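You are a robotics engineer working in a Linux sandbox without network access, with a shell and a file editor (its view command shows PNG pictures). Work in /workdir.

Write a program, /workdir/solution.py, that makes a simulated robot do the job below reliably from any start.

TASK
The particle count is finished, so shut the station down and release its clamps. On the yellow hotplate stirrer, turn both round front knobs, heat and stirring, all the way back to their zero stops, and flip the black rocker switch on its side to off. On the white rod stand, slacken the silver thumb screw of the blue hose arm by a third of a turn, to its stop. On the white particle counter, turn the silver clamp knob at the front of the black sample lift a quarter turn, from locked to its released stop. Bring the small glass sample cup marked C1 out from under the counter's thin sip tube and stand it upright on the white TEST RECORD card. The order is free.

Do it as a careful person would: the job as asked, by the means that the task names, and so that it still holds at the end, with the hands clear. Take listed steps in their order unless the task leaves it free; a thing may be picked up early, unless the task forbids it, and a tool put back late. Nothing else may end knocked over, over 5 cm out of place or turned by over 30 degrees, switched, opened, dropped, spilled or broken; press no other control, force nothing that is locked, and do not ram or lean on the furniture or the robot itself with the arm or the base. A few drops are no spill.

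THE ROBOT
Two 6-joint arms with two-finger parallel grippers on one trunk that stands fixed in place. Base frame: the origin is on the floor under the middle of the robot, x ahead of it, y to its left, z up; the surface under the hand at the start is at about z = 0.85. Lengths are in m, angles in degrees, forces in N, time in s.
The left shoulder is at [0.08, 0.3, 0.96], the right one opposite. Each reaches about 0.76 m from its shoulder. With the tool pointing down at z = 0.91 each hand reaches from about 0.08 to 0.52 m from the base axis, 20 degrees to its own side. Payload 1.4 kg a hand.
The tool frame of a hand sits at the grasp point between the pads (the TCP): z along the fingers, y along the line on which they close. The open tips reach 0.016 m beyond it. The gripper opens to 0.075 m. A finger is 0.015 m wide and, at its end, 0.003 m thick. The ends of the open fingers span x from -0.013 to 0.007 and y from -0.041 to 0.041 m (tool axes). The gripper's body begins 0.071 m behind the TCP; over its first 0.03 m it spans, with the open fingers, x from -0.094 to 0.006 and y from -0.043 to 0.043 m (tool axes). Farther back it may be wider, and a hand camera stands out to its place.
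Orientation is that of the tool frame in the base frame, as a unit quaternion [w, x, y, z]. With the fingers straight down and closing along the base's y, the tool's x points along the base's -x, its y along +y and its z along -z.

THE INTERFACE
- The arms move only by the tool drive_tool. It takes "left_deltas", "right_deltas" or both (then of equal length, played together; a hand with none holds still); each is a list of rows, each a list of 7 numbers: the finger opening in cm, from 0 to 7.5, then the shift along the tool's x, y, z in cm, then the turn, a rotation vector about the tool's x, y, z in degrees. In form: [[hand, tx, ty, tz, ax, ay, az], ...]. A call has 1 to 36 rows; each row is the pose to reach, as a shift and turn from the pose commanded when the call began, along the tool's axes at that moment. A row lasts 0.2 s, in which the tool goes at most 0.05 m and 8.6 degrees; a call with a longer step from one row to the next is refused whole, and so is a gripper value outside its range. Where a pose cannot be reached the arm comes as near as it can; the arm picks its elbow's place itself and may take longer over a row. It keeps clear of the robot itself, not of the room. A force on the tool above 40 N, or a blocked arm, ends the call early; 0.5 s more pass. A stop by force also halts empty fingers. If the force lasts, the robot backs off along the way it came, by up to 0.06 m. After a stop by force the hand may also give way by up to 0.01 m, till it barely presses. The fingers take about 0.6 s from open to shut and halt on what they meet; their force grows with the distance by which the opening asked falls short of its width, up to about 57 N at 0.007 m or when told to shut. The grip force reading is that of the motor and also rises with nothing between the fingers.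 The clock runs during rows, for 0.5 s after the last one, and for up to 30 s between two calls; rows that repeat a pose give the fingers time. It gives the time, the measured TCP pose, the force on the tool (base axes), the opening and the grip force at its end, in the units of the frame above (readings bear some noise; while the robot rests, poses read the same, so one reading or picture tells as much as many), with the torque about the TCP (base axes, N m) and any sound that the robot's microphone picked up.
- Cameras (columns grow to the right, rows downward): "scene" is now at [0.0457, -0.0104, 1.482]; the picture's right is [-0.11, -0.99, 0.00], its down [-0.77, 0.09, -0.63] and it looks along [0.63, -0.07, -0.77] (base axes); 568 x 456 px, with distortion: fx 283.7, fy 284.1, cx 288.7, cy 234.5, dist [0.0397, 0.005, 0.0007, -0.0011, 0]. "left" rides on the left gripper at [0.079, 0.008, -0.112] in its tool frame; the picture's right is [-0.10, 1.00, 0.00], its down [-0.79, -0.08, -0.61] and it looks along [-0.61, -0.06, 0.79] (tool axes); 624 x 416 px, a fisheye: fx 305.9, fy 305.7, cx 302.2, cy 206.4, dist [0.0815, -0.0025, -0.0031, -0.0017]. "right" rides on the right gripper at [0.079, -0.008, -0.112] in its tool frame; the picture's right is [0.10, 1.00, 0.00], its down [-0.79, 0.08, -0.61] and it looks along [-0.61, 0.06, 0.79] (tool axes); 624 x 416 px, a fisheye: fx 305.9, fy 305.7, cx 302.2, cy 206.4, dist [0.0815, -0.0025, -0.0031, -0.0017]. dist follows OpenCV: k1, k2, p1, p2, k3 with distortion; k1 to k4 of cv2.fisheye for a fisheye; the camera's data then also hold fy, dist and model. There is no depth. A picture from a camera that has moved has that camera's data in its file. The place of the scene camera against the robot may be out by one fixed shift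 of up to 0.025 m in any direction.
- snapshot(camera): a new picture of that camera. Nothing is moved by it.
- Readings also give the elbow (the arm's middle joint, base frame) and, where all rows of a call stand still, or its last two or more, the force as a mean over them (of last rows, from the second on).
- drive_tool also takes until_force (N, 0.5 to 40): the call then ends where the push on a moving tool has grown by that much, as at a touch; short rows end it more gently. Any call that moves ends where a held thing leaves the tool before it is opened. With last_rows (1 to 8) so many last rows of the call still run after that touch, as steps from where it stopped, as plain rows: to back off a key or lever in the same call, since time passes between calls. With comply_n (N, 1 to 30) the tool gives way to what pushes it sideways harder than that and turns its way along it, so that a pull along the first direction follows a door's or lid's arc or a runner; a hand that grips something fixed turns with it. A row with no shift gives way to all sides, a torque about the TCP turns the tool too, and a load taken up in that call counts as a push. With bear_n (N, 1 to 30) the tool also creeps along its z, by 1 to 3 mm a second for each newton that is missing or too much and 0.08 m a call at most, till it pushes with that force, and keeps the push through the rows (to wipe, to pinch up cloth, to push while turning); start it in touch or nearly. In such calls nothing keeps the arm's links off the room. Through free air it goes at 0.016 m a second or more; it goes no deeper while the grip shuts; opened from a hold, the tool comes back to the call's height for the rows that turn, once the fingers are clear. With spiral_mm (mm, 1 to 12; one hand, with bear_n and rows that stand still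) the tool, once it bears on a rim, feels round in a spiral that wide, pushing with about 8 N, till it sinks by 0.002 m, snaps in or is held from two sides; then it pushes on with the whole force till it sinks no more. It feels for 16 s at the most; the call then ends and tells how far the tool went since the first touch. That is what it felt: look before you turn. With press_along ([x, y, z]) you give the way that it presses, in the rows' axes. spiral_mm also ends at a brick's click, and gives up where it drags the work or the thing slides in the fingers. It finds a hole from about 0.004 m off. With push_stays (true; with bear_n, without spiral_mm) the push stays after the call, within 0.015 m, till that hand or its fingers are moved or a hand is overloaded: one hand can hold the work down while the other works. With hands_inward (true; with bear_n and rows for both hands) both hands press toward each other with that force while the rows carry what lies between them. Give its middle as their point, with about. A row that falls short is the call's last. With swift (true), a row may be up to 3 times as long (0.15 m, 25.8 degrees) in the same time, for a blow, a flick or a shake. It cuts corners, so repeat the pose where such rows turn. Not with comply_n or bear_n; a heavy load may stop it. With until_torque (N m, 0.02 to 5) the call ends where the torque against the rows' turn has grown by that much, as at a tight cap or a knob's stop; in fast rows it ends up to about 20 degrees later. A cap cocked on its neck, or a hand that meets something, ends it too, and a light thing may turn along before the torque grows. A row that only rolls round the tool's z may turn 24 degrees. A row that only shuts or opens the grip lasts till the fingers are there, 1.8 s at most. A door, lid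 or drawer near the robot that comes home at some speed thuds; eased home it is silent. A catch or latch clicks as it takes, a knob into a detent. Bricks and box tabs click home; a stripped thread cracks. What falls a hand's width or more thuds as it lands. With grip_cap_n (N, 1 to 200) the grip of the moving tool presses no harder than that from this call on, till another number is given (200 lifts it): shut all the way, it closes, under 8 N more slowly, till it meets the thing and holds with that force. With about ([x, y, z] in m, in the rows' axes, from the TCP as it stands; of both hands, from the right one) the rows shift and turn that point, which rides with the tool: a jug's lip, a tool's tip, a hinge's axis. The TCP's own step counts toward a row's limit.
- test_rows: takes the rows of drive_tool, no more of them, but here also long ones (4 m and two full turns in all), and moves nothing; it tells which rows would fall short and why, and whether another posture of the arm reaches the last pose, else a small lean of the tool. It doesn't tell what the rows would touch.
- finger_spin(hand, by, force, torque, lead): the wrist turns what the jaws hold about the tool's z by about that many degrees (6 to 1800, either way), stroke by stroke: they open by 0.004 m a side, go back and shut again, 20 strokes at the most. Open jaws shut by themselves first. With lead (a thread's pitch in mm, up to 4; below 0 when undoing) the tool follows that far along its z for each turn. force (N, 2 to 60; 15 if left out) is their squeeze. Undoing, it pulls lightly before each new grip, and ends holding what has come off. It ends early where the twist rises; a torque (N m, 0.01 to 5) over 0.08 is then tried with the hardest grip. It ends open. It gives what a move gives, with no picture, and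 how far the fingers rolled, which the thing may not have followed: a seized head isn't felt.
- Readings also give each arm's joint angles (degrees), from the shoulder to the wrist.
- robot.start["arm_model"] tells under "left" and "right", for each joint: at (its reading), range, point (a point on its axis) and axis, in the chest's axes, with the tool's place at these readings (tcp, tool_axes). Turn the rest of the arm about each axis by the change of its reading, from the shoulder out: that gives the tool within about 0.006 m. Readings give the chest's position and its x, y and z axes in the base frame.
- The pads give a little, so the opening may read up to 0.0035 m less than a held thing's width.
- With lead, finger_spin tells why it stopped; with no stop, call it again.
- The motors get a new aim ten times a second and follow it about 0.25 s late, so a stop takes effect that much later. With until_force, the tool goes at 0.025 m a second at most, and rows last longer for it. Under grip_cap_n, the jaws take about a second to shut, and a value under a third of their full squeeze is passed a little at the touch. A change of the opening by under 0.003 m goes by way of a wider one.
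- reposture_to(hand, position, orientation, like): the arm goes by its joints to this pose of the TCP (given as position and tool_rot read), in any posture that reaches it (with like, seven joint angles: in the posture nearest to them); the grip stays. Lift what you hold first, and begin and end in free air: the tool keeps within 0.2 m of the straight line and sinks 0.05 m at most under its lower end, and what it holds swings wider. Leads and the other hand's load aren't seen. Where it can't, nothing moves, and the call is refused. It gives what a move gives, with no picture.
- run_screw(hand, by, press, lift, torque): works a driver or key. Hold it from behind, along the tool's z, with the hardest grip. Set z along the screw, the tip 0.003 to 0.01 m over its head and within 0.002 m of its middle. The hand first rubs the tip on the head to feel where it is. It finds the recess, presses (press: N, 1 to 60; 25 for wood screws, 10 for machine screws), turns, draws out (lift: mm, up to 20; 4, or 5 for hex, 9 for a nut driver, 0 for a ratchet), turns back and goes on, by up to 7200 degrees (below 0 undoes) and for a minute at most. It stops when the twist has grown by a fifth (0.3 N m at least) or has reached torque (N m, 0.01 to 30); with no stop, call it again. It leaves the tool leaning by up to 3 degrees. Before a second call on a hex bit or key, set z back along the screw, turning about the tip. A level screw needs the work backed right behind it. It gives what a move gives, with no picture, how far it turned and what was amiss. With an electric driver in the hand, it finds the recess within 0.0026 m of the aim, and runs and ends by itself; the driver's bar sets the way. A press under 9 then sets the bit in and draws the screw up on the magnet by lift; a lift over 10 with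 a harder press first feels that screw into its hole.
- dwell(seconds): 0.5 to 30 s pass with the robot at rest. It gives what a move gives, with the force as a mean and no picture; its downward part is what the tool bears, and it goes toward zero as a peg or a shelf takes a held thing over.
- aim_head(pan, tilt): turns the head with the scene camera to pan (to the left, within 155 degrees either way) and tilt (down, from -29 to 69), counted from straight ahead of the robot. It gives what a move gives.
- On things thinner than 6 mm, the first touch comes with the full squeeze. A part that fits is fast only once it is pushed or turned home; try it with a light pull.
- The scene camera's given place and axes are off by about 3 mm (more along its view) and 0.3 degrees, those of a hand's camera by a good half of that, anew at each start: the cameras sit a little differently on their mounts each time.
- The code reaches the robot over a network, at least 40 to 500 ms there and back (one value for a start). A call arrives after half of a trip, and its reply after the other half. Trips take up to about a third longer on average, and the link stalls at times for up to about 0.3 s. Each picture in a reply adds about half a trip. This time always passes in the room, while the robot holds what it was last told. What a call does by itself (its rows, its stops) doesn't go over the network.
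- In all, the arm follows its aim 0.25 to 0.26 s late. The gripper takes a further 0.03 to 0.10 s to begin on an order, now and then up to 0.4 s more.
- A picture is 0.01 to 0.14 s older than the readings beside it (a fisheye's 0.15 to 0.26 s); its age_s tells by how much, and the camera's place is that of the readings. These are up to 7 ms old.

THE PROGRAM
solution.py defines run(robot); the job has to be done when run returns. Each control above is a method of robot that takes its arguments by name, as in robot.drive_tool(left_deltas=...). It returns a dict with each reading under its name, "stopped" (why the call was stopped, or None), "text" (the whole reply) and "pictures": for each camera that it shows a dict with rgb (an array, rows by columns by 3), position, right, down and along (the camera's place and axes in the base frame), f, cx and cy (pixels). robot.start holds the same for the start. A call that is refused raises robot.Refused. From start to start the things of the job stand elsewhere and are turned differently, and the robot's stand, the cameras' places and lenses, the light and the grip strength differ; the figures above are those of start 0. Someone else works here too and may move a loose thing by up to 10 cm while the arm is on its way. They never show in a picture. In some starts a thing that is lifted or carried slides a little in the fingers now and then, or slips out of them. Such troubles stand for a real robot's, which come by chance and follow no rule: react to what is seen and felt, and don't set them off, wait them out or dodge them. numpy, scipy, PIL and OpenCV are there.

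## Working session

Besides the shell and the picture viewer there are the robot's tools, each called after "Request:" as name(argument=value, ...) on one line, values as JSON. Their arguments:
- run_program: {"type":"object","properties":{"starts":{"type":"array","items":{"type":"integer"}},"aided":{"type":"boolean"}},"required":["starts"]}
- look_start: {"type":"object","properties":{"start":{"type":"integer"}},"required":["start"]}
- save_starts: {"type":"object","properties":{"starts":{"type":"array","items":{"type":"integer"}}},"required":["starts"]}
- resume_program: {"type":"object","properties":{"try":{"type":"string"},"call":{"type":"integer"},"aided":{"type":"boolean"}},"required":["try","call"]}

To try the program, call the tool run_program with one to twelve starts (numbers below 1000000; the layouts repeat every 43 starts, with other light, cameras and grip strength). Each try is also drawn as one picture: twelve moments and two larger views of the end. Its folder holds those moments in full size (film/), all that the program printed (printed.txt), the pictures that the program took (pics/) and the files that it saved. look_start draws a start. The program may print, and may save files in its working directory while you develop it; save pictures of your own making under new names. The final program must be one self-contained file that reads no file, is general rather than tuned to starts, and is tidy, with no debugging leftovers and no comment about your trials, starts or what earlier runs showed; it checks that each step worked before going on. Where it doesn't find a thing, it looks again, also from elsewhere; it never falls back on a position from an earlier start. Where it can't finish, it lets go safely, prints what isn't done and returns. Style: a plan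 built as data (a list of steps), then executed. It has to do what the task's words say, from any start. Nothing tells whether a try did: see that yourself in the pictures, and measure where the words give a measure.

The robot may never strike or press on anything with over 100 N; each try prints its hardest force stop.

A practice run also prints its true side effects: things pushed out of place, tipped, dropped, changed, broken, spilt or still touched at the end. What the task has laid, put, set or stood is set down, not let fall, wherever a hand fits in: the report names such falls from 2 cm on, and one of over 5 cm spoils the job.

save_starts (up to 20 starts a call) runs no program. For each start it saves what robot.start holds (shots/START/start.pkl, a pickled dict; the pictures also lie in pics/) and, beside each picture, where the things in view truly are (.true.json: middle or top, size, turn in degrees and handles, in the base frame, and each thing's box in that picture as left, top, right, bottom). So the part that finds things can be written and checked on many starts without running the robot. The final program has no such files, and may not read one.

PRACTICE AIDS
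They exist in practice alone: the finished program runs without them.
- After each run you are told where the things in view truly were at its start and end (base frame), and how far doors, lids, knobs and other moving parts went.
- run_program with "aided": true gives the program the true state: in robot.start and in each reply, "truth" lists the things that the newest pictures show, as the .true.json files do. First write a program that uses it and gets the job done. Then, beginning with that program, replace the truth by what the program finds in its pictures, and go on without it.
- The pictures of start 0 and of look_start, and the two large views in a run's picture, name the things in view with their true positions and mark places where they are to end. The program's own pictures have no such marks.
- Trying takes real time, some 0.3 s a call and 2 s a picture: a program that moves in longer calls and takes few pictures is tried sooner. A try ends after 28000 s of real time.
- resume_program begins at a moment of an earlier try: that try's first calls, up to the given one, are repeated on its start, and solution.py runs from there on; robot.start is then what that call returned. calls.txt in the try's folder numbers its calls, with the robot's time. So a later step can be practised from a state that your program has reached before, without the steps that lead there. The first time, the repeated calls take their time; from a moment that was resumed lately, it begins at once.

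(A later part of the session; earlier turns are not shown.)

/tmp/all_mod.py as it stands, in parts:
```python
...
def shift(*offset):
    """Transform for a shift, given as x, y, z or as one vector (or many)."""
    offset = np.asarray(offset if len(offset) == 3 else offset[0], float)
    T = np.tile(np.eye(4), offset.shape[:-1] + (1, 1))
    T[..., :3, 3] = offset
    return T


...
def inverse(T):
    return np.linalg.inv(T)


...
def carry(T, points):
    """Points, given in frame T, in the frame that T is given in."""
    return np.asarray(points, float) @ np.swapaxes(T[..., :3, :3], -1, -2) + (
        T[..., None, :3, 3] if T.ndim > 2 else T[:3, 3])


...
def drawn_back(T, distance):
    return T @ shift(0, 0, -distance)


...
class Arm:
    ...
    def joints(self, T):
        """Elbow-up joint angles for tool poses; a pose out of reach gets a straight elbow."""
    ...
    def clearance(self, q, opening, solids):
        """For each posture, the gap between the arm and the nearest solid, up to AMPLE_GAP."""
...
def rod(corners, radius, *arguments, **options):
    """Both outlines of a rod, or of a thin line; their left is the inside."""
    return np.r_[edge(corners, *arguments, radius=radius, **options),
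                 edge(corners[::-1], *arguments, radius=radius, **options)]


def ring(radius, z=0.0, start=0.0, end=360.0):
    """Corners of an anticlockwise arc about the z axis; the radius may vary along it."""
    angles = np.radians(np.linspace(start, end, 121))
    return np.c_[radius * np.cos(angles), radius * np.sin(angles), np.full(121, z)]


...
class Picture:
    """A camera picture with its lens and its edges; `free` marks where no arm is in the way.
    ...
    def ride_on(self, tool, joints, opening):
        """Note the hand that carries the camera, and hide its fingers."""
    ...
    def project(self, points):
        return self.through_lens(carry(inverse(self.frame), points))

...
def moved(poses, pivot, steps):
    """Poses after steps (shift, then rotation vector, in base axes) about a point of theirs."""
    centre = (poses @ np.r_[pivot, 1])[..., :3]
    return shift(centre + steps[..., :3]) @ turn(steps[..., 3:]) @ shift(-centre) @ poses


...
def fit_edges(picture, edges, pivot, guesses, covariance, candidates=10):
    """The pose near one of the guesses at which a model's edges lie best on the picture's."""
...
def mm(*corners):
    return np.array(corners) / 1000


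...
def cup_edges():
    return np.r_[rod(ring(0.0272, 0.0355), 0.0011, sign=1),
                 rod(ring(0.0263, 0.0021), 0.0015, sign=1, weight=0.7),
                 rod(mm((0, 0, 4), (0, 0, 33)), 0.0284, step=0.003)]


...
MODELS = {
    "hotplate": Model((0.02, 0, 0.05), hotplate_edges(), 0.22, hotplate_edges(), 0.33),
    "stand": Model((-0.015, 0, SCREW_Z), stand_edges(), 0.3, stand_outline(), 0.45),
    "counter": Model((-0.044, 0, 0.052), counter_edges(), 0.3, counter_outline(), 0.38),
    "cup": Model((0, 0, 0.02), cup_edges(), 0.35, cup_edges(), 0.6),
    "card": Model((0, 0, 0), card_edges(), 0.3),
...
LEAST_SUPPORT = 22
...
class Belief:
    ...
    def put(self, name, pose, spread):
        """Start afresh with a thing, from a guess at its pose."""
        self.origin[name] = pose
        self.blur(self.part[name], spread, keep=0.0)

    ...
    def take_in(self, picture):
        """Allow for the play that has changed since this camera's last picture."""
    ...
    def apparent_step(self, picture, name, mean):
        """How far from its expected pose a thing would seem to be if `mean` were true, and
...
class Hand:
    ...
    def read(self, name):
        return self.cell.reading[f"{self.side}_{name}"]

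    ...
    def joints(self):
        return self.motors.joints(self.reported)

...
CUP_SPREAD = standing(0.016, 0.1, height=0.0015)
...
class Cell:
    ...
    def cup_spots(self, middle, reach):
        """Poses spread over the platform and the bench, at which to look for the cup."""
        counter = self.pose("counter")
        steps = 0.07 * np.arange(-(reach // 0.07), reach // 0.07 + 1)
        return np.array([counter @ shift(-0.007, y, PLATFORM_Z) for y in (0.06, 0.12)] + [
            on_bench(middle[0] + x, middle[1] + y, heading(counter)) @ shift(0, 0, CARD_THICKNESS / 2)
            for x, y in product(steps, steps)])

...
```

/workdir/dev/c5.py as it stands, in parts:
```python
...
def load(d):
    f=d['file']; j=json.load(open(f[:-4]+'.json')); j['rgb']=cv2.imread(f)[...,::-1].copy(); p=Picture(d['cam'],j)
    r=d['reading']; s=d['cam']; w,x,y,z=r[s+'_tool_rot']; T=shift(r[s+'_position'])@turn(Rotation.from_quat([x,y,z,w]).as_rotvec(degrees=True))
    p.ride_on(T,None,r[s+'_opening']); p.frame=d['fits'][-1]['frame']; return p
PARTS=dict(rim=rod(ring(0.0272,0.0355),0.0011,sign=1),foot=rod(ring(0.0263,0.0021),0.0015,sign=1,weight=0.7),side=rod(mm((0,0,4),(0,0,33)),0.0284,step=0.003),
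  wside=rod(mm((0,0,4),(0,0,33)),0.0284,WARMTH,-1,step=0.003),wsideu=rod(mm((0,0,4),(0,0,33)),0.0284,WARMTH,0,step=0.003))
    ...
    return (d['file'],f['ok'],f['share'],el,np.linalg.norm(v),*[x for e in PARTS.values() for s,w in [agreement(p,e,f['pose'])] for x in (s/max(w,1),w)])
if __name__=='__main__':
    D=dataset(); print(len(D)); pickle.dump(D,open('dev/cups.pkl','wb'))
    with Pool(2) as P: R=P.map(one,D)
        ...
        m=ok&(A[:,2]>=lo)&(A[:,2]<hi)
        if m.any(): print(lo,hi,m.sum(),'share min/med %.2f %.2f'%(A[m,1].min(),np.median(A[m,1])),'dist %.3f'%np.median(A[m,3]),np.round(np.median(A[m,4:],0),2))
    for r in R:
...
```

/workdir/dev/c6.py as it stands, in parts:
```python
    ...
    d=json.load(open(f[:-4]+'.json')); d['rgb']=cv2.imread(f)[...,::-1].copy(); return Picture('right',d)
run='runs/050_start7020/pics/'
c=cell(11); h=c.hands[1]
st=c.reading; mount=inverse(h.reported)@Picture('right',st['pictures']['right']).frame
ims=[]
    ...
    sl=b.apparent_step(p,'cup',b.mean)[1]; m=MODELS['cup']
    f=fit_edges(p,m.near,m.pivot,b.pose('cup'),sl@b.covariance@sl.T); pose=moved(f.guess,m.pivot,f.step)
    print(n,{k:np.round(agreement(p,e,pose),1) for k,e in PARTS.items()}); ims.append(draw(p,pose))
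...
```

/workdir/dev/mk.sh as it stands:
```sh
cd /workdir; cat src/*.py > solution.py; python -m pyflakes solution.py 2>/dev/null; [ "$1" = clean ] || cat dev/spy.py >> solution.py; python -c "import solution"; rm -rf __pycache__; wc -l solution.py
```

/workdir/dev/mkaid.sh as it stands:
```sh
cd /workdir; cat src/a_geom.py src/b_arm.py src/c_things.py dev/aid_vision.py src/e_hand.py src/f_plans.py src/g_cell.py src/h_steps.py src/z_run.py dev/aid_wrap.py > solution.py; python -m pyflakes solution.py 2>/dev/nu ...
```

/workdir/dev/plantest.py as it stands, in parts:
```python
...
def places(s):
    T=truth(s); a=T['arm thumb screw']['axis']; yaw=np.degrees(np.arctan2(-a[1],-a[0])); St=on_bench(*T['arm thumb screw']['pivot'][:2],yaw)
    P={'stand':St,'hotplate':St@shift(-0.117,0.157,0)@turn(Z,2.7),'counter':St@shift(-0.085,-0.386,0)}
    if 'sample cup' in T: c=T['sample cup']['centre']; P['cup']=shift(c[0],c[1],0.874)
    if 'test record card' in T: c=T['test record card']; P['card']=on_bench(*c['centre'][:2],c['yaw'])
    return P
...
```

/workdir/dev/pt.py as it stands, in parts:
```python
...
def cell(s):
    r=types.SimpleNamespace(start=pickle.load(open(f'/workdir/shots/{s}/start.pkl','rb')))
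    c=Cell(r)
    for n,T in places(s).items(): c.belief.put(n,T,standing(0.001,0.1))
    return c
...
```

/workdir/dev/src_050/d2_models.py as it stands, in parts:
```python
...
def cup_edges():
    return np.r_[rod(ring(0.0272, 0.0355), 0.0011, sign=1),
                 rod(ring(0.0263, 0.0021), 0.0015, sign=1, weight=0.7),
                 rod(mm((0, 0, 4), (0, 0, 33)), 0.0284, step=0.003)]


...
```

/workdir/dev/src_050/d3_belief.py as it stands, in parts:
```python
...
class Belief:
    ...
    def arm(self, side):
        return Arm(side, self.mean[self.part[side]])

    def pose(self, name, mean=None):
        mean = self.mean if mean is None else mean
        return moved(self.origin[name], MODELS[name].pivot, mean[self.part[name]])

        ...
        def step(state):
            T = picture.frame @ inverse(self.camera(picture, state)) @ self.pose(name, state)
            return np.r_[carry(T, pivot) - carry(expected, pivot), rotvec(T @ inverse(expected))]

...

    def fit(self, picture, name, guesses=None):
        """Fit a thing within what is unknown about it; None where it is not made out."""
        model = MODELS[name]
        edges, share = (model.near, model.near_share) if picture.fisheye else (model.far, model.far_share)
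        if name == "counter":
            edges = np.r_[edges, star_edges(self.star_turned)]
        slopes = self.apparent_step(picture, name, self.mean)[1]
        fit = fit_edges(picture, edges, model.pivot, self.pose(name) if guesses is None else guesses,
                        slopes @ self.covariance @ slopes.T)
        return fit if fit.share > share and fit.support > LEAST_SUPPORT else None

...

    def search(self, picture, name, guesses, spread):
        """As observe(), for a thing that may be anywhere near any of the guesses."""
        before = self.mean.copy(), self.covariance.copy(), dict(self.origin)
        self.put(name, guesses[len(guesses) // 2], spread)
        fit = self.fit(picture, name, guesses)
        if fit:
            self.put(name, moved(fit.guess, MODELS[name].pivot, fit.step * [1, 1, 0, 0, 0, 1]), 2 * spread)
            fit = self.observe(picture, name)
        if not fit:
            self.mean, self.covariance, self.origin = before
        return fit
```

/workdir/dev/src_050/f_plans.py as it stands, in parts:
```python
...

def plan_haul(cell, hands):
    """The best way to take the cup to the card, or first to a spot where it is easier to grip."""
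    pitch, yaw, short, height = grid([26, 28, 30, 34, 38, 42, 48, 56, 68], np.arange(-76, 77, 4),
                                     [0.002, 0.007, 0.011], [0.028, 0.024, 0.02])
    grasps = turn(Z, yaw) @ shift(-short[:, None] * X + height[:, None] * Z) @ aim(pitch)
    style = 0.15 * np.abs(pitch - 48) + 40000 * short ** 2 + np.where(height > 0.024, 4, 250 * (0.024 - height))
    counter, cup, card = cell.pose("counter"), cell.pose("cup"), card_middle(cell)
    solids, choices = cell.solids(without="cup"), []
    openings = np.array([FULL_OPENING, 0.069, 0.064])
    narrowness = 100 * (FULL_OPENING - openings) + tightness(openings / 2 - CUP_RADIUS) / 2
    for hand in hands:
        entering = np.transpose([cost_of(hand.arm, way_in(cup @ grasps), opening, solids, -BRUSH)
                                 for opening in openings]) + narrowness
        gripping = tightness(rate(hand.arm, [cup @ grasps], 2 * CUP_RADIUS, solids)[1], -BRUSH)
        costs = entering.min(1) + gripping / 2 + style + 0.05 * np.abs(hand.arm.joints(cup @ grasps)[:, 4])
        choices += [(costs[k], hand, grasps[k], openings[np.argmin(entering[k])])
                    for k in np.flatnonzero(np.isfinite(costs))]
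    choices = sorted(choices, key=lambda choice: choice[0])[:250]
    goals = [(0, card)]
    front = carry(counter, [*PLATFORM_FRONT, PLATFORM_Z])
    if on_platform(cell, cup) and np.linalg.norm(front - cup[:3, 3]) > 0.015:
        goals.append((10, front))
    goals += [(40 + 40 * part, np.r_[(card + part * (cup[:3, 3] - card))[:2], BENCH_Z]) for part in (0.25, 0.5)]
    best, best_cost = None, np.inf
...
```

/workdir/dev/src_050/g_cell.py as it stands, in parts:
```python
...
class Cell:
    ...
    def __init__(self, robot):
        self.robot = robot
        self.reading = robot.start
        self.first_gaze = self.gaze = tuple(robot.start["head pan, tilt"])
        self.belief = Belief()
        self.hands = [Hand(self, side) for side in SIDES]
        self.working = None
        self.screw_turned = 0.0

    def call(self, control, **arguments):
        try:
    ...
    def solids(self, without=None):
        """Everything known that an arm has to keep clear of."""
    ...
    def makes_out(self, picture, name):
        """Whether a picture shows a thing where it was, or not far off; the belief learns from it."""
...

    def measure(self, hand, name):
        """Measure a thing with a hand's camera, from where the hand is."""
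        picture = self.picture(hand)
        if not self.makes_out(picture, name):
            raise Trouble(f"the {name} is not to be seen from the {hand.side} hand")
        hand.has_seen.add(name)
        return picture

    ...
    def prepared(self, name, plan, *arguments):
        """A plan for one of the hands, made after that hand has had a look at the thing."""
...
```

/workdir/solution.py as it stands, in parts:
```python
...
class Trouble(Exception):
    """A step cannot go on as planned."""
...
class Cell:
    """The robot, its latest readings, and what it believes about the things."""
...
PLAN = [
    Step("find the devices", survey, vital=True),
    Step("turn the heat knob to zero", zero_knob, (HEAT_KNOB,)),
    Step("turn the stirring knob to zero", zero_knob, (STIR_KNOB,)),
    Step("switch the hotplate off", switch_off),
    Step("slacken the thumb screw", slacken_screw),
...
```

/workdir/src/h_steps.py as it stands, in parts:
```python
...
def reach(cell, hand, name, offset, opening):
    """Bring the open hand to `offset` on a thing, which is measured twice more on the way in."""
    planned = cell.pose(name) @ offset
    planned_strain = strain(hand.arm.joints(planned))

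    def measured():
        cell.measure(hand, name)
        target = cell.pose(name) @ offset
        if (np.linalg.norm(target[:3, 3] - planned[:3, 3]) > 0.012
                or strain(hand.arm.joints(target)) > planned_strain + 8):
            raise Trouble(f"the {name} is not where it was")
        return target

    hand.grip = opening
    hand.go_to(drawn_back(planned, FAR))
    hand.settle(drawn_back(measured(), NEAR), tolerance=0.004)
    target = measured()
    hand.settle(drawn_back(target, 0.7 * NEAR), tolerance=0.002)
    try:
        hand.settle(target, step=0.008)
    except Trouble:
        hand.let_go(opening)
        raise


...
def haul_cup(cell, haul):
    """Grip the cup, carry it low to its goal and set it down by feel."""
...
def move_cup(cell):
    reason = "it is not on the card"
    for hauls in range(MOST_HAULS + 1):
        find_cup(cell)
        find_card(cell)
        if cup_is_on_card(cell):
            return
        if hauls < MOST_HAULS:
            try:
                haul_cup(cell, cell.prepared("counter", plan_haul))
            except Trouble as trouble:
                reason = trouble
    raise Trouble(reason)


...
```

View /workdir/view/a.png

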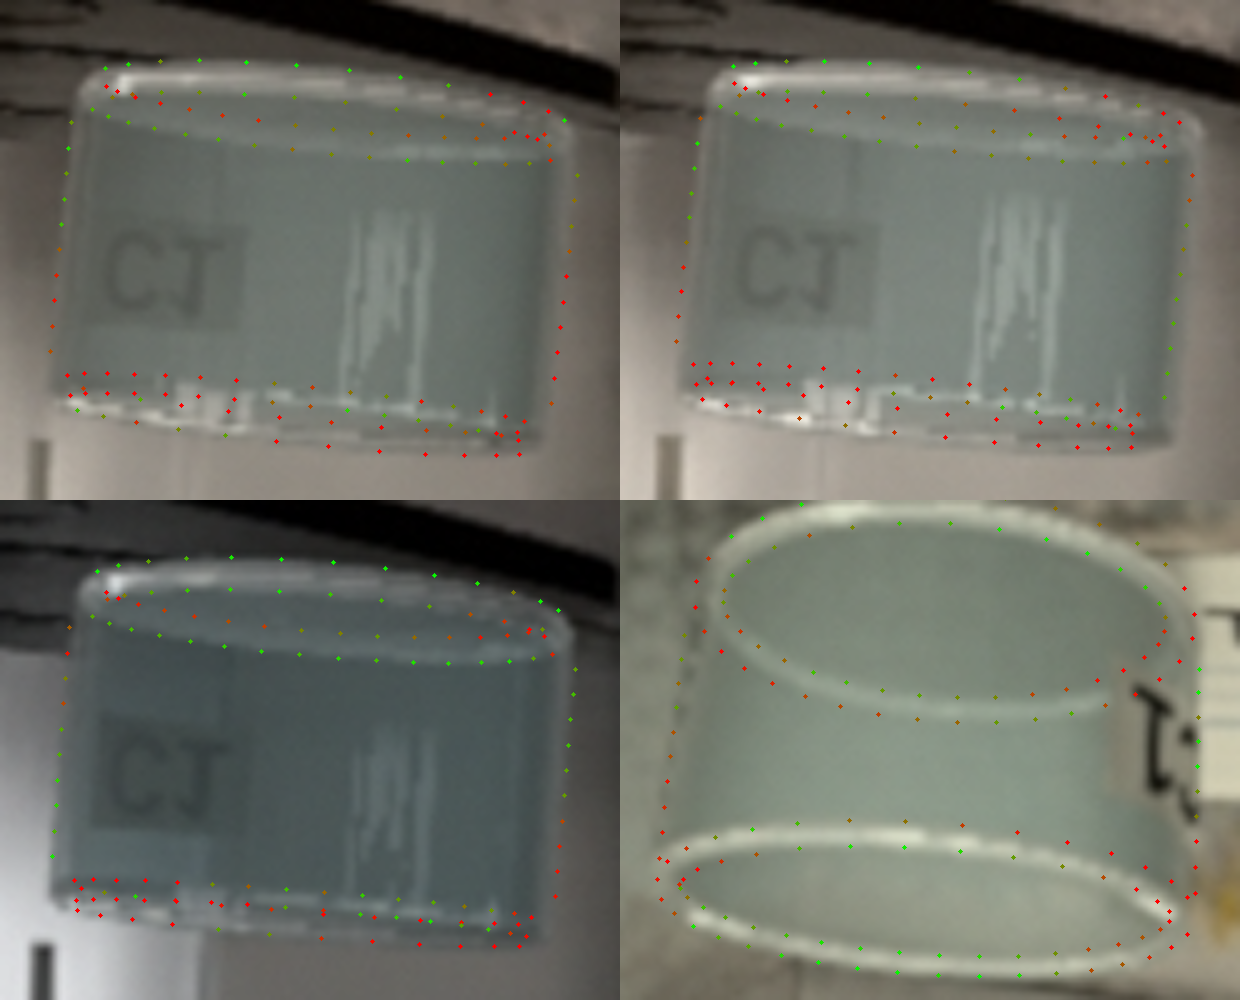

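```bash
cd /workdir && cat > dev/c7.py <<'E'
from c5 import *
V={
 'now':cup_edges(),
 'rim0':np.r_[rod(ring(0.0272,0.0355),0.0011),PARTS['foot'],PARTS['side']],
 'inner':np.r_[cup_edges(),rod(mm((0,0,5),(0,0,32)),0.0261,step=0.004)],
 'side2':np.r_[rod(ring(0.0272,0.0355),0.0011,sign=1,weight=0.7),PARTS['foot'],rod(mm((0,0,4),(0,0,33)),0.0284,step=0.002)],
}
piv=MODELS['cup'].pivot
def extra():
    out=[]; run='runs/050_start7020/pics/'
    for f in sorted(glob.glob(run+'*_right.png')):
        n=int(os.path.basename(f).split('_')[0])
        if n in (149,152,163,166,176,179,189): out.append(dict(file=f,extra=True))
    return out
def prep(d):
    if 'extra' in d:
        c=cell(11); h=c.hands[1]; mount=inverse(h.reported)@Picture('right',c.reading['pictures']['right']).frame
        j=json.load(open(d['file'][:-4]+'.json')); j['rgb']=cv2.imread(d['file'])[...,::-1].copy(); p=Picture('right',j)
        T=p.frame@inverse(mount); p.ride_on(T,h.motors.joints(T),0.075); b=c.belief
        true=shift(-0.001,0,0.006)@places(11)['cup']; b.put('cup',true,CUP_SPREAD); b.take_in(p); sl=b.apparent_step(p,'cup',b.mean)[1]
        cov=sl@b.covariance@sl.T; cov=0.25*cov+0.75*np.diag(CUP_SPREAD**2)
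        return p,shift(0,0,0.005)@c.cup_spots(true[:3,3],0.15),cov,true
    p=load(d); f=d['fits'][0]; p.frame=f['frame']; return p,f['guesses'],f['covariance'],d['fits'][-1]['pose']
def one(d):
    out=[]
    for masked in (0,1):
        p,G,cov,true=prep(d)
        if masked:
            pts=p.project(carry(true,np.r_[ring(0.032,-0.003),ring(0.032,0.04)])); hull=cv2.convexHull(pts.astype(np.int32)); m=np.zeros_like(p.free); cv2.fillConvexPoly(m,hull,1)
            p.slopes=p.slopes*(1-m)
        for e in V.values():
            f=fit_edges(p,e,piv,G,cov); T=moved(f.guess,piv,f.step)
            if not masked:
                T[2,3]; f=fit_edges(p,e,piv,moved(f.guess,piv,f.step*[1,1,0,0,0,1]),cov+3*np.diag(CUP_SPREAD**2)); T=moved(f.guess,piv,f.step)
            out.append((f.share,f.support,1000*np.linalg.norm(carry(T,piv)-carry(true,piv))))
    return out
if __name__=='__main__':
    D=pickle.load(open('dev/cups.pkl','rb'))+extra()
    with Pool(2) as P: A=np.array(P.map(one,D))
    n=len(V)
    for k,name in enumerate(V):
        t,f=A[:,k],A[:,n+k]; fs=f[f[:,1]>LEAST_SUPPORT,0]
        print(name,'true low',np.round(np.sort(t[:-7,0])[:5],2),'med %.2f'%np.median(t[:,0]),'err top',np.round(np.sort(t[:-7,2])[-4:],1),'| false top',np.round(np.sort(fs)[-8:],2),'med %.2f n %d'%(np.median(fs),len(fs)))
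        print('   7020',np.round(t[-7:,0],2),np.round(t[-7:,2],1))
E
time OMP_NUM_THREADS=1 python dev/c7.py
```

```text
now true low [0.41 0.45 0.48 0.49 0.5 ] med 0.69 err top [0.  0.1 0.1 0.1] | false top [0.27 0.28 0.28 0.31 0.32 0.32 0.34 0.35] med 0.21 n 58
   7020 [0.48 0.29 0.44 0.3  0.44 0.35 0.44] [  1.6 159.7   1.1 165.3   1.2 164.5   1.7]
rim0 true low [0.45 0.5  0.5  0.5  0.51] med 0.70 err top [0.2 0.2 0.3 0.4] | false top [0.29 0.29 0.29 0.29 0.3  0.3  0.3  0.32] med 0.23 n 87
   7020 [0.54 0.32 0.49 0.33 0.49 0.32 0.48] [1.7 5.3 0.9 1.2 0.8 5.1 1.3]
inner true low [0.4  0.42 0.46 0.46 0.47] med 0.65 err top [0.2 0.3 0.4 0.4] | false top [0.27 0.27 0.27 0.28 0.29 0.29 0.3  0.33] med 0.21 n 63
   7020 [0.46 0.28 0.42 0.29 0.43 0.3  0.42] [  1.6   1.3   1.9 170.2   1.6 165.8   1.4]
side2 true low [0.43 0.45 0.46 0.46 0.48] med 0.70 err top [0.4 0.5 0.6 0.7] | false top [0.28 0.28 0.29 0.3  0.31 0.32 0.32 0.34] med 0.23 n 53
   7020 [0.48 0.34 0.46 0.31 0.46 0.31 0.46] [ 1.1 21.8  2.5  5.2  2.6 20.7  1.9]
real	4m45.857s
user	9m3.469s
sys	0m3.918s
```

```bash
cd /workdir && python - <<'E'
import re
def sub(f,a,b):
    s=open('src/'+f).read(); assert s.count(a)==1,(f,a,s.count(a)); open('src/'+f,'w').write(s.replace(a,b))
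sub('d2_models.py',"rod(ring(0.0272, 0.0355), 0.0011, sign=1),","rod(ring(0.0272, 0.0355), 0.0011),")
sub('d3_belief.py',"def fit(self, picture, name, guesses=None):","def fit(self, picture, name, guesses=None, strictness=1.0):")
sub('d3_belief.py',"if fit.share > share and","if fit.share > strictness * share and")
sub('d3_belief.py','''    def search(self, picture''','''    def confirms(self, picture, name):
        """Whether a picture shows a thing just where it is expected, be it too faintly to learn from."""
        fit = self.fit(picture, name, strictness=0.7)
        return fit and np.linalg.norm(fit.step[:3]) < 0.005

    def search(self, picture''')
sub('g_cell.py','''    def measure(self, hand, name):
        """Measure a thing with a hand's camera, from where the hand is."""
        picture = self.picture(hand)
        if not self.makes_out(picture, name):
''','''    def measure(self, hand, name, just_measured=False):
        """Measure a thing with a hand's camera, from where the hand is."""
        picture = self.picture(hand)
        if not (self.makes_out(picture, name) or just_measured and self.belief.confirms(picture, name)):
''')
sub('g_cell.py','''        self.screw_turned = 0.0
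''','''        self.screw_turned = 0.0
        self.failed_hauls = []
''')
sub('h_steps.py','''    def measured():
        cell.measure(hand, name)
''','''    def measured(again=False):
        cell.measure(hand, name, again)
''')
sub('h_steps.py',"    target = measured()\n","    target = measured(again=True)\n")
sub('h_steps.py','''            try:
                haul_cup(cell, cell.prepared("counter", plan_haul))
            except Trouble as trouble:
                reason = trouble
''','''            haul = cell.prepared("counter", plan_haul)
            try:
                haul_cup(cell, haul)
            except Trouble as trouble:
                reason = trouble
                cell.failed_hauls.append(haul)
''')
sub('f_plans.py','''        costs = entering.min(1) + gripping / 2 + style + 0.05 * np.abs(hand.arm.joints(cup @ grasps)[:, 4])
''','''        costs = (entering.min(1) + gripping / 2 + style + wariness(cell, hand, grasps)
                 + 0.05 * np.abs(hand.arm.joints(cup @ grasps)[:, 4]))
''')
sub('f_plans.py','''def plan_haul(cell, hands):''','''def wariness(cell, hand, grasps):
    """The cost of coming at the cup from nearly the same side as in hauls that have failed."""
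    return sum(6 * (grasps[:, :3, 2] @ haul.grasp[:3, 2] > np.cos(np.radians(11)))
               for haul in cell.failed_hauls if haul.hand is hand)


def plan_haul(cell, hands):''')
E
cat > dev/c8.py <<'E'
from pt import *
from multiprocessing import Pool
def one(s):
    c=cell(s); out='%d:'%s
    for k in range(6):
        h=plan_haul(c,c.hands); G=c.pose('cup')@h.grasp; z=h.grasp[:3,2]; arm=h.hand.arm
        g=arm.clearance(arm.joints(np.array([drawn_back(G,b) for b in np.arange(0,0.081,0.005)])),h.opening,c.solids(without='cup')).min()
        out+=' [%s p%.0f y%.0f gap %.1f]'%(h.hand.side[0],np.degrees(np.arcsin(-z[2])),np.degrees(np.arctan2(z[1],z[0])),1000*g); c.failed_hauls.append(h)
    return out
if __name__=='__main__':
    with Pool(2) as p:
        for l in p.map(one,[0,1,4,7,11,14,16,19,24,29]): print(l)
E
OMP_NUM_THREADS=1 python dev/c8.py
```

```text
0: [r p38 y0 gap 8.2] [r p38 y-16 gap 9.5] [r p38 y-32 gap 9.5] [r p38 y-48 gap 9.5] [r p38 y16 gap 7.7] [r p38 y0 gap 8.2]
1: [r p42 y-12 gap 9.0] [r p42 y4 gap 9.0] [r p42 y-28 gap 9.0] [r p42 y20 gap 6.8] [r p42 y-12 gap 9.0] [r p42 y4 gap 9.0]
4: [l p28 y-48 gap 7.3] [r p30 y-28 gap 9.0] [r p38 y-12 gap 7.4] [r p28 y-44 gap 7.5] [l p28 y-32 gap 7.5] [l p28 y-64 gap 7.5]
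7: [r p28 y-4 gap 7.5] [r p28 y-20 gap 7.5] [r p28 y-36 gap 7.5] [r p28 y12 gap 7.4] [r p28 y-4 gap 7.5] [r p38 y-48 gap 7.4]
11: [r p30 y-56 gap 10.7] [r p30 y-56 gap 10.7] [r p30 y-56 gap 10.7] [r p38 y-44 gap 5.5] [r p30 y-56 gap 10.7] [r p38 y-44 gap 5.5]
14: [r p38 y-8 gap 2.4] [r p28 y-16 gap 4.3] [r p38 y-8 gap 2.4] [r p28 y-16 gap 4.3] [r p38 y-8 gap 2.4] [r p28 y-16 gap 4.3]
16: [r p30 y-16 gap 3.9] [r p30 y-16 gap 3.9] [r p30 y-16 gap 3.9] [r p38 y-4 gap -0.5] [r p26 y-64 gap 5.7] [r p30 y-16 gap 3.9]
19: [r p28 y-52 gap 7.5] [r p28 y-52 gap 7.5] [r p38 y4 gap 1.6] [r p28 y-52 gap 7.5] [r p28 y-36 gap 6.9] [r p38 y4 gap 1.6]
24: [l p26 y-44 gap 6.3] [r p26 y-44 gap 6.3] [l p26 y-44 gap 6.3] [r p26 y-44 gap 6.3] [l p26 y-44 gap 6.3] [r p26 y-44 gap 6.3]
29: [l p26 y-36 gap 5.4] [r p26 y-36 gap 5.4] [l p26 y-36 gap 5.4] [r p26 y-36 gap 5.4] [l p26 y-36 gap 5.4] [r p26 y-36 gap 5.4]
```

```bash
cd /workdir && sh dev/mk.sh && printf '\nPLAN[:] = [PLAN[0], PLAN[5]]\n' >> solution.py && cat dev/sm.py dev/touch.py
```

```text
2003 solution.py
# compact summary of runs
import pickle,sys,re,numpy as np
for run in sys.argv[1:]:
    L=pickle.load(open(run+'/log.pkl','rb')); txt=open(run+'/printed.txt').read().split('\n'); H=[]
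    for e in L:
        if e['kind']!='fit':
            for t in e['out'].get('truth') or []:
                if 'switch' in t['name'] and (not H or abs(H[-1][1]-t['now'])>0.6): H.append((e['n'],t['now']))
    print('==',run,'switch',H)
    out=[]
    for l in txt:
        l=re.sub(' +',' ',l.strip())
        if re.search('TROUBLE|STOPPED|Not |^! |Traceback|Error',l): out.append('\n   '+l[:150]+'\n  ')
        elif 'BAD' in l: p=l.split(); out.append('[%s %s BAD %s]'%(p[0],p[3],p[5]))
        elif 'RES' in l and 'plan_stroke' not in l and 'plan_press' not in l:
            p=l.split(); a=re.sub(r'(\d\.\d)\d{3,}',r'\1',' '.join(p[3:-1]))
            if p[2]=='plan_haul': a=a[0]+(' card' if 'True' in a else ' detour')
            out.append('%s:%s %s;'%(p[0],{'pointer_angle':'ptr','turn_dial':'','press_switch':'press','tap':'tap','displays_lit':'lit','cup_is_on_card':'on','star_angle':'star','plan_haul':'haul'}[p[2]],a.replace('True','T').replace('False','F').replace(' knob','')))
    print('  ',' '.join(out))
    lag=[(np.abs(np.array(m.group(2).split(),float)).max(),int(m.group(1))) for l in txt if 'settle>glide' in l for m in [re.search(r'^ *(\d+) .*lag \[([^\]]*)\]',l)]]
    tr=[int(m.group(1)) for l in txt for m in [re.search(r'trimmed x(\d+)',l)] if m]
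    print('   worst settle lags',[(float(a),b) for a,b in sorted(lag)[::-1][:3]],'trims',sorted(tr)[::-1][:4])
import pickle,sys,numpy as np
for run in sys.argv[1:]:
    L=[e for e in pickle.load(open(run+'/log.pkl','rb')) if e['kind']=='drive_tool']
    R=[]
    for e in L:
        side='right' if 'right_deltas' in e['kw'] else 'left'; o=e['out']
        R.append((round(float(np.linalg.norm(o[side+'_ft_torque'])),2),round(float(np.linalg.norm(o[side+'_wrist_force']))),e['n'],side[0],e['where'][-22:]))
    print(run[5:],'T',sorted(R)[::-1][:2],'F',sorted(R,key=lambda r:-r[1])[:1])
```

Request:
run_program(starts=[7020,6031,6039], aided=true)

```text
start 7020: the program ran to its end; ended at 123 s after 80 calls; force stops 0; side effects: none; picture: runs/051_start7020/film.png
truly, at the start (base frame, m): heat knob middle [0.498, 0.191, 0.901], turned to 120.0 degrees (shut 0.0, open 270.0); stirring knob middle [0.501, 0.107, 0.901], turned to 135.0 degrees (shut 0.0, open 270.0); arm thumb screw middle [0.605, -0.008, 1.152], turned to 0.0 degrees (shut 0.0, open 120.0); lift clamp knob middle [0.493, -0.394, 0.902], turned to 0.0 degrees (shut 0.0, open 90.0); sample cup middle [0.548, -0.271, 0.892], turned -5.0 degrees; test record card middle [0.377, -0.108, 0.851], turned 100.0 degrees; sample lift middle [0.534, -0.352, 0.884], slid to -0.0 (shut 0.0, open 0.035); control key middle [0.463, -0.542, 0.873], slid to -0.0 (shut 0.0, open 0.003); shift key middle [0.483, -0.549, 0.874], slid to -0.0 (shut 0.0, open 0.003); function key middle [0.466, -0.563, 0.873], slid to -0.0 (shut 0.0, open 0.003); hotplate stirrer middle [0.649, 0.156, 0.9], turned -87.0 degrees; caps lock key middle [0.501, -0.541, 0.876], slid to -0.0 (shut 0.0, open 0.003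); tab key middle [0.52, -0.537, 0.878], slid to -0.0 (shut 0.0, open 0.003); system key middle [0.468, -0.582, 0.873], slid to -0.0 (shut 0.0, open 0.003); grave key middle [0.538, -0.53, 0.88], slid to -0.0 (shut 0.0, open 0.003); letter z key middle [0.487, -0.579, 0.874], slid to -0.0 (shut 0.0, open 0.003)
truly, at the end (base frame, m): heat knob middle [0.498, 0.191, 0.901], turned to 120.0 degrees (shut 0.0, open 270.0); stirring knob middle [0.501, 0.107, 0.901], turned to 135.0 degrees (shut 0.0, open 270.0); arm thumb screw middle [0.605, -0.008, 1.152], turned to 0.0 degrees (shut 0.0, open 120.0); lift clamp knob middle [0.493, -0.394, 0.902], turned to -0.0 degrees (shut 0.0, open 90.0); sample cup middle [0.374, -0.109, 0.87], turned -5.0 degrees; test record card middle [0.378, -0.107, 0.851], turned 100.0 degrees; sample lift middle [0.534, -0.352, 0.884], slid to -0.0 (shut 0.0, open 0.035); tube stand middle [0.705, -0.048, 1.21], turned -90.0 degrees; blue hose arm middle [0.636, 0.025, 1.165], turned to 0.0 degrees (shut 0.0, open 110.0); hotplate stirrer middle [0.649, 0.156, 0.9], turned -87.0 degrees; big beaker middle [0.676, 0.166, 1.03], turned -38.0 degrees
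truly, parts that move: heat knob turns from 0 (shut) to 270 (open) degrees: 120 at the start, 120 to 120 on the way, 120 at the end; stirring knob turns from 0 (shut) to 270 (open) degrees: 135 at the start, 135 to 135 on the way, 135 at the end; arm thumb screw turns from 0 (shut) to 120 (open) degrees: 0 at the start, 0 to 0 on the way, 0 at the end; lift clamp knob turns from 0 (shut) to 90 (open) degrees: 0 at the start, 0 to 0 on the way, -0 at the end; sample lift slides from 0 (shut) to 35 (open) mm: -0 at the start, -0 to -0 on the way, -0 at the end; control key slides from 0 (shut) to 3 (open) mm: -0 at the start, -0 to -0 on the way, -0 at the end; shift key slides from 0 (shut) to 3 (open) mm: -0 at the start, -0 to -0 on the way, -0 at the end; function key slides from 0 (shut) to 3 (open) mm: -0 at the start, -0 to -0 on the way, -0 at the end

start 6031: the program ran to its end; ended at 122 s after 78 calls; force stops 0; side effects: none; picture: runs/051_start6031/film.png
truly, at the start (base frame, m): heat knob middle [0.498, 0.191, 0.901], turned to 120.0 degrees (shut 0.0, open 270.0); stirring knob middle [0.501, 0.107, 0.901], turned to 135.0 degrees (shut 0.0, open 270.0); arm thumb screw middle [0.605, -0.008, 1.152], turned to 0.0 degrees (shut 0.0, open 120.0); lift clamp knob middle [0.493, -0.394, 0.902], turned to 0.0 degrees (shut 0.0, open 90.0); sample cup middle [0.548, -0.271, 0.892], turned -5.0 degrees; test record card middle [0.377, -0.108, 0.851], turned 100.0 degrees; sample lift middle [0.534, -0.352, 0.884], slid to -0.0 (shut 0.0, open 0.035); control key middle [0.463, -0.542, 0.873], slid to -0.0 (shut 0.0, open 0.003); shift key middle [0.483, -0.549, 0.874], slid to -0.0 (shut 0.0, open 0.003); function key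 middle [0.466, -0.563, 0.873], slid to -0.0 (shut 0.0, open 0.003); hotplate stirrer middle [0.649, 0.156, 0.9], turned -87.0 degrees; caps lock key middle [0.501, -0.541, 0.876], slid to -0.0 (shut 0.0, open 0.003); tab key middle [0.52, -0.537, 0.878], slid to -0.0 (shut 0.0, open 0.003); system key middle [0.468, -0.582, 0.873], slid to -0.0 (shut 0.0, open 0.003); grave key middle [0.538, -0.53, 0.88], slid to -0.0 (shut 0.0, open 0.003); letter z key middle [0.487, -0.579, 0.874], slid to -0.0 (shut 0.0, open 0.003)
truly, at the end (base frame, m): heat knob middle [0.498, 0.191, 0.901], turned to 120.0 degrees (shut 0.0, open 270.0); stirring knob middle [0.501, 0.107, 0.901], turned to 135.0 degrees (shut 0.0, open 270.0); arm thumb screw middle [0.605, -0.008, 1.152], turned to 0.0 degrees (shut 0.0, open 120.0); lift clamp knob middle [0.493, -0.394, 0.902], turned to 0.0 degrees (shut 0.0, open 90.0); sample cup middle [0.377, -0.107, 0.87], turned -5.0 degrees; test record card middle [0.379, -0.106, 0.851], turned 100.0 degrees; sample lift middle [0.534, -0.352, 0.884], slid to -0.0 (shut 0.0, open 0.035); tube stand middle [0.705, -0.048, 1.21], turned -90.0 degrees; blue hose arm middle [0.636, 0.025, 1.165], turned to 0.0 degrees (shut 0.0, open 110.0); hotplate stirrer middle [0.649, 0.156, 0.9], turned -87.0 degrees; big beaker middle [0.676, 0.166, 1.03], turned -38.0 degrees
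truly, parts that move: heat knob turns from 0 (shut) to 270 (open) degrees: 120 at the start, 120 to 120 on the way, 120 at the end; stirring knob turns from 0 (shut) to 270 (open) degrees: 135 at the start, 135 to 135 on the way, 135 at the end; arm thumb screw turns from 0 (shut) to 120 (open) degrees: 0 at the start, 0 to 0 on the way, 0 at the end; lift clamp knob turns from 0 (shut) to 90 (open) degrees: 0 at the start, 0 to 0 on the way, 0 at the end; sample lift slides from 0 (shut) to 35 (open) mm: -0 at the start, -0 to -0 on the way, -0 at the end; control key slides from 0 (shut) to 3 (open) mm: -0 at the start, -0 to -0 on the way, -0 at the end; shift key slides from 0 (shut) to 3 (open) mm: -0 at the start, -0 to -0 on the way, -0 at the end; function key slides from 0 (shut) to 3 (open) mm: -0 at the start, -0 to -0 on the way, -0 at the end

start 6039: the program ran to its end; ended at 133 s after 89 calls; force stops 0; side effects: none; picture: runs/051_start6039/film.png
truly, at the start (base frame, m): heat knob middle [0.598, 0.291, 0.901], turned to 120.0 degrees (shut 0.0, open 270.0); stirring knob middle [0.601, 0.207, 0.901], turned to 135.0 degrees (shut 0.0, open 270.0); arm thumb screw middle [0.705, 0.092, 1.152], turned to 0.0 degrees (shut 0.0, open 120.0); lift clamp knob middle [0.593, -0.294, 0.902], turned to 0.0 degrees (shut 0.0, open 90.0); sample cup middle [0.624, -0.227, 0.892], turned -7.0 degrees; test record card middle [0.539, -0.142, 0.851], turned -108.0 degrees; function key middle [0.566, -0.463, 0.873], slid to -0.0 (shut 0.0, open 0.003); sample lift middle [0.634, -0.252, 0.884], slid to -0.0 (shut 0.0, open 0.035); system key middle [0.568, -0.482, 0.873], slid to -0.0 (shut 0.0, open 0.003); letter z key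 middle [0.587, -0.479, 0.874], slid to -0.0 (shut 0.0, open 0.003); alt key middle [0.571, -0.5, 0.873], slid to -0.0 (shut 0.0, open 0.003); letter x key middle [0.589, -0.498, 0.874], slid to -0.0 (shut 0.0, open 0.003); letter s key middle [0.607, -0.486, 0.876], slid to -0.0 (shut 0.0, open 0.003); letter w key middle [0.625, -0.479, 0.878], slid to -0.0 (shut 0.0, open 0.003); letter c key middle [0.592, -0.517, 0.874], slid to -0.0 (shut 0.0, open 0.003); letter d key middle [0.609, -0.505, 0.876], slid to -0.0 (shut 0.0, open 0.003)
truly, at the end (base frame, m): heat knob middle [0.598, 0.291, 0.901], turned to 120.0 degrees (shut 0.0, open 270.0); stirring knob middle [0.601, 0.207, 0.901], turned to 135.0 degrees (shut 0.0, open 270.0); arm thumb screw middle [0.705, 0.092, 1.152], turned to 0.0 degrees (shut 0.0, open 120.0); lift clamp knob middle [0.593, -0.294, 0.902], turned to -0.0 degrees (shut 0.0, open 90.0); sample cup middle [0.541, -0.138, 0.87], turned -7.0 degrees; test record card middle [0.541, -0.141, 0.851], turned -108.0 degrees; sample lift middle [0.634, -0.252, 0.884], slid to -0.0 (shut 0.0, open 0.035); control key middle [0.563, -0.442, 0.873], slid to -0.0 (shut 0.0, open 0.003); caps lock key middle [0.601, -0.441, 0.876], slid to -0.0 (shut 0.0, open 0.003); tab key middle [0.62, -0.437, 0.878], slid to -0.0 (shut 0.0, open 0.003); shift key middle [0.583, -0.449, 0.874], slid to -0.0 (shut 0.0, open 0.003); grave key middle [0.638, -0.43, 0.88], slid to -0.0 (shut 0.0, open 0.003); escape key middle [0.655, -0.427, 0.882], slid to -0.0 (shut 0.0, open 0.003); function key middle [0.566, -0.463, 0.873], slid to -0.0 (shut 0.0, open 0.003); one key middle [0.64, -0.448, 0.88], slid to -0.0 (shut 0.0, open 0.003); letter q key middle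 [0.623, -0.46, 0.878], slid to -0.0 (shut 0.0, open 0.003)
truly, parts that move: heat knob turns from 0 (shut) to 270 (open) degrees: 120 at the start, 120 to 120 on the way, 120 at the end; stirring knob turns from 0 (shut) to 270 (open) degrees: 135 at the start, 135 to 135 on the way, 135 at the end; arm thumb screw turns from 0 (shut) to 120 (open) degrees: 0 at the start, 0 to 0 on the way, 0 at the end; lift clamp knob turns from 0 (shut) to 90 (open) degrees: 0 at the start, 0 to 0 on the way, -0 at the end; function key slides from 0 (shut) to 3 (open) mm: -0 at the start, -0 to -0 on the way, -0 at the end; sample lift slides from 0 (shut) to 35 (open) mm: -0 at the start, -0 to -0 on the way, -0 at the end; system key slides from 0 (shut) to 3 (open) mm: -0 at the start, -0 to -0 on the way, -0 at the end; letter z key slides from 0 (shut) to 3 (open) mm: -0 at the start, -0 to -0 on the way, -0 at the end
```

```bash
cd /workdir && grep -h "FIT.*cup\|TROUBLE\|RES" runs/051_*/printed.txt | cut -c1-130; python dev/touch.py runs/051_*
```

```text
  9   FIT right cup ok 0.70  94 m2 1.2 step [19.3  2.8  0.1  0.  -0.   0.2] n 27 0.3s
  9   FIT right cup ok 0.70  94 m2 0.0 step [ 0.4  0.1 -0.1  0.   0.   0. ] n 1 0.1s
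 12   RES cup_is_on_card False [-191.4 -144.5   23.3] 0.0s
 12   RES plan_haul right [ 0.48 -0.72 -0.5 ] op 0.075 card False cup in C [0.013 0.123 0.024] 1.2s
 15   FIT right cup ok 0.57  67 m2 1.3 step [18.9 -0.6 -0.1  0.1  0.1  0.1] n 27 0.5s
 15   FIT right cup ok 0.57  67 m2 0.1 step [ 0.1 -0.2 -0.2  0.2  0.1  0. ] n 1 0.2s
 18   FIT right cup ok 0.48  56 m2 1.4 step [19.8 -1.4  0.4  0.  -0.1 -0. ] n 27 0.6s
 18   FIT right cup ok 0.48  56 m2 0.1 step [ 0.1 -0.1  0.4  0.1 -0.1 -0. ] n 1 0.2s
 32   FIT right cup ok 0.78 105 m2 3.3 step [-24.5 -19.6  -0.2  -0.    0.1  -0.2] n 27 0.5s
 32   FIT right cup ok 0.78 105 m2 0.0 step [-0.2 -0.  -0.1  0.   0.1 -0. ] n 1 0.2s
 35   RES cup_is_on_card False [-206.1  -96.6   23.3] 0.0s
 35   RES plan_haul right [ 0.74  0.05 -0.67] op 0.075 card True cup in C [-0.032  0.1    0.024] 1.2s
 38   FIT right cup ok 0.83 111 m2 3.1 step [-22.6 -19.6   0.1   0.   -0.1  -0.2] n 27 0.6s
 38   FIT right cup ok 0.83 111 m2 0.0 step [-0.1 -0.   0.2  0.  -0.1  0. ] n 1 0.2s
 41   FIT right cup ok 0.73  92 m2 2.8 step [-22.5 -17.3  -0.3   0.   -0.1  -0.2] n 27 0.8s
 41   FIT right cup ok 0.73  92 m2 0.0 step [-0.1 -0.  -0.2  0.1 -0.1  0. ] n 1 0.2s
 73   FIT right cup ok 0.62  83 m2 0.1 step [-1.4  0.1  0.5  0.  -0.  -0. ] n 27 0.6s
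 73   FIT right cup ok 0.62  83 m2 0.0 step [-0.1 -0.   0.6  0.1 -0.  -0. ] n 1 0.2s
 76   RES cup_is_on_card True [-0.  -0.5  1.9] 0.0s
  9   FIT right cup ok 0.85 114 m2 0.3 step [-3.   7.  -0.6  0.1  0.1  0.1] n 27 0.3s
  9   FIT right cup ok 0.85 114 m2 0.1 step [ 0.   0.  -0.6  0.1  0.1  0. ] n 1 0.1s
 12   RES cup_is_on_card False [ 53.9 105.3  23.4] 0.0s
 12   RES plan_haul right [ 0.53 -0.68 -0.5 ] op 0.075 card False cup in C [-0.01   0.067  0.023] 1.5s
 15   FIT right cup ok 0.67  81 m2 0.3 step [-1.4  1.9 -1.5  0.1  0.4  0.2] n 27 0.6s
 15   FIT right cup ok 0.67  81 m2 0.2 step [ 0.  -0.  -1.5  0.1  0.4  0.2] n 1 0.2s
 18   FIT right cup ok 0.58  67 m2 0.1 step [-1.2  3.5 -0.1  0.   0.1  0.1] n 27 0.6s
 18   FIT right cup ok 0.58  67 m2 0.1 step [-0.   0.1 -0.1  0.   0.2  0. ] n 1 0.2s
 35   FIT right cup ok 0.82 110 m2 3.9 step [-25.6 -22.2   0.5   0.   -0.   -0.2] n 27 0.4s
 35   FIT right cup ok 0.82 110 m2 0.1 step [-0.3 -0.   0.7  0.1 -0.   0. ] n 1 0.2s
 38   RES cup_is_on_card False [31.8 77.  23.3] 0.0s
 38   RES plan_haul right [ 0.65  0.14 -0.74] op 0.075 card True cup in C [-0.033  0.098  0.024] 1.0s
 41   FIT right cup ok 0.83 112 m2 4.0 step [-25.  -22.2   0.5   0.1  -0.1  -0.2] n 27 0.5s
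 41   FIT right cup ok 0.83 112 m2 0.1 step [-0.2 -0.   0.6  0.1 -0.1  0. ] n 1 0.2s
 44   FIT right cup ok 0.80 107 m2 3.5 step [-24.9 -19.9   0.3   0.   -0.   -0.2] n 27 0.6s
 44   FIT right cup ok 0.80 107 m2 0.0 step [-0.1 -0.   0.3  0.1 -0.   0. ] n 1 0.2s
 84   FIT right cup ok 0.62  83 m2 0.1 step [-1.5  1.2  0.4 -0.   0.1  0. ] n 27 0.4s
 84   FIT right cup ok 0.62  83 m2 0.1 step [-0.1 -0.   0.5 -0.   0.1  0. ] n 1 0.1s
 87   RES cup_is_on_card True [-4.8 -2.6  1.5] 0.0s
  9   FIT right cup ok 0.70  94 m2 1.3 step [19.7  3.1  0.   0.1  0.   0.2] n 27 0.3s
  9   FIT right cup ok 0.70  94 m2 0.1 step [ 0.3  0.1 -0.1  0.1  0.1  0. ] n 1 0.1s
 12   RES cup_is_on_card False [-190.4 -143.8   23.8] 0.0s
 12   RES plan_haul right [ 0.48 -0.72 -0.5 ] op 0.075 card False cup in C [0.013 0.123 0.024] 1.4s
 15   FIT right cup ok 0.57  69 m2 1.0 step [16.4 -2.4  0.2  0.1  0.1  0.1] n 27 0.6s
 15   FIT right cup ok 0.58  69 m2 0.1 step [ 0.1 -0.1  0.1  0.2  0.2  0. ] n 1 0.2s
 18   FIT right cup ok 0.43  50 m2 1.1 step [17.4 -2.1  0.8 -0.   0.   0. ] n 27 0.6s
 18   FIT right cup ok 0.43  50 m2 0.1 step [ 0.1 -0.1  0.8  0.   0.   0. ] n 1 0.2s
 34   FIT right cup ok 0.83 111 m2 2.7 step [-20.2 -19.7  -0.3   0.    0.1  -0.2] n 27 0.5s
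 34   FIT right cup ok 0.83 111 m2 0.0 step [-0.1 -0.  -0.2  0.   0.1 -0. ] n 1 0.2s
 37   RES cup_is_on_card False [-206.4 -100.2   24.1] 0.0s
 37   RES plan_haul right [ 0.74  0.05 -0.67] op 0.075 card True cup in C [-0.027  0.1    0.024] 1.2s
 40   FIT right cup ok 0.83 111 m2 2.7 step [-18.7 -20.    0.8   0.   -0.   -0.2] n 27 0.5s
 40   FIT right cup ok 0.83 111 m2 0.1 step [-0.2 -0.   0.9  0.1 -0.  -0. ] n 1 0.2s
 43   FIT right cup ok 0.73  92 m2 2.3 step [-18.6 -17.6   0.3   0.   -0.1  -0.1] n 27 0.6s
 43   FIT right cup ok 0.74  93 m2 0.1 step [-0.2 -0.   0.3  0.1 -0.1  0. ] n 1 0.2s
 75   FIT right cup ok 0.59  80 m2 0.0 step [-0.3 -1.2  0.2  0.  -0.  -0. ] n 27 0.4s
 75   FIT right cup ok 0.59  80 m2 0.0 step [-0.1 -0.   0.3  0.  -0.  -0. ] n 1 0.2s
 78   RES cup_is_on_card True [-0.7  1.9  2.4] 0.0s
051_start6031 T [(0.17, 4, 67, 'r', 'r_until_it_rests>glide'), (0.12, 5, 70, 'r', 've_cup>haul_cup>let_go')] F [(0.07, 5, 10, 'r', 'd>inspect>go_to>travel')]
051_start6039 T [(0.15, 2, 78, 'r', 'r_until_it_rests>glide'), (0.14, 3, 4, 'r', '>overviews>park>travel')] F [(0.11, 9, 85, 'r', 'd>inspect>go_to>travel')]
051_start7020 T [(0.17, 3, 69, 'r', 'r_until_it_rests>glide'), (0.14, 2, 53, 'r', 'carry_cup>settle>glide')] F [(0.08, 7, 19, 'r', 'cup>reach>settle>glide')]
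```

```bash
cd /workdir && sh dev/mk.sh && cat >> solution.py <<'E'

PLAN[:] = [PLAN[0], PLAN[5]]
_ms = Cell.measure
def _measure(self, hand, name, just_measured=False):
    if name == 'cup' and just_measured:
        if not self.failed_hauls: raise Trouble('forced')
        mo, self.makes_out = self.makes_out, lambda *a: None
        try: return _ms(self, hand, name, True)
        finally: self.makes_out = mo
    return _ms(self, hand, name, just_measured)
Cell.measure = _measure
E
```

```text
2003 solution.py
```

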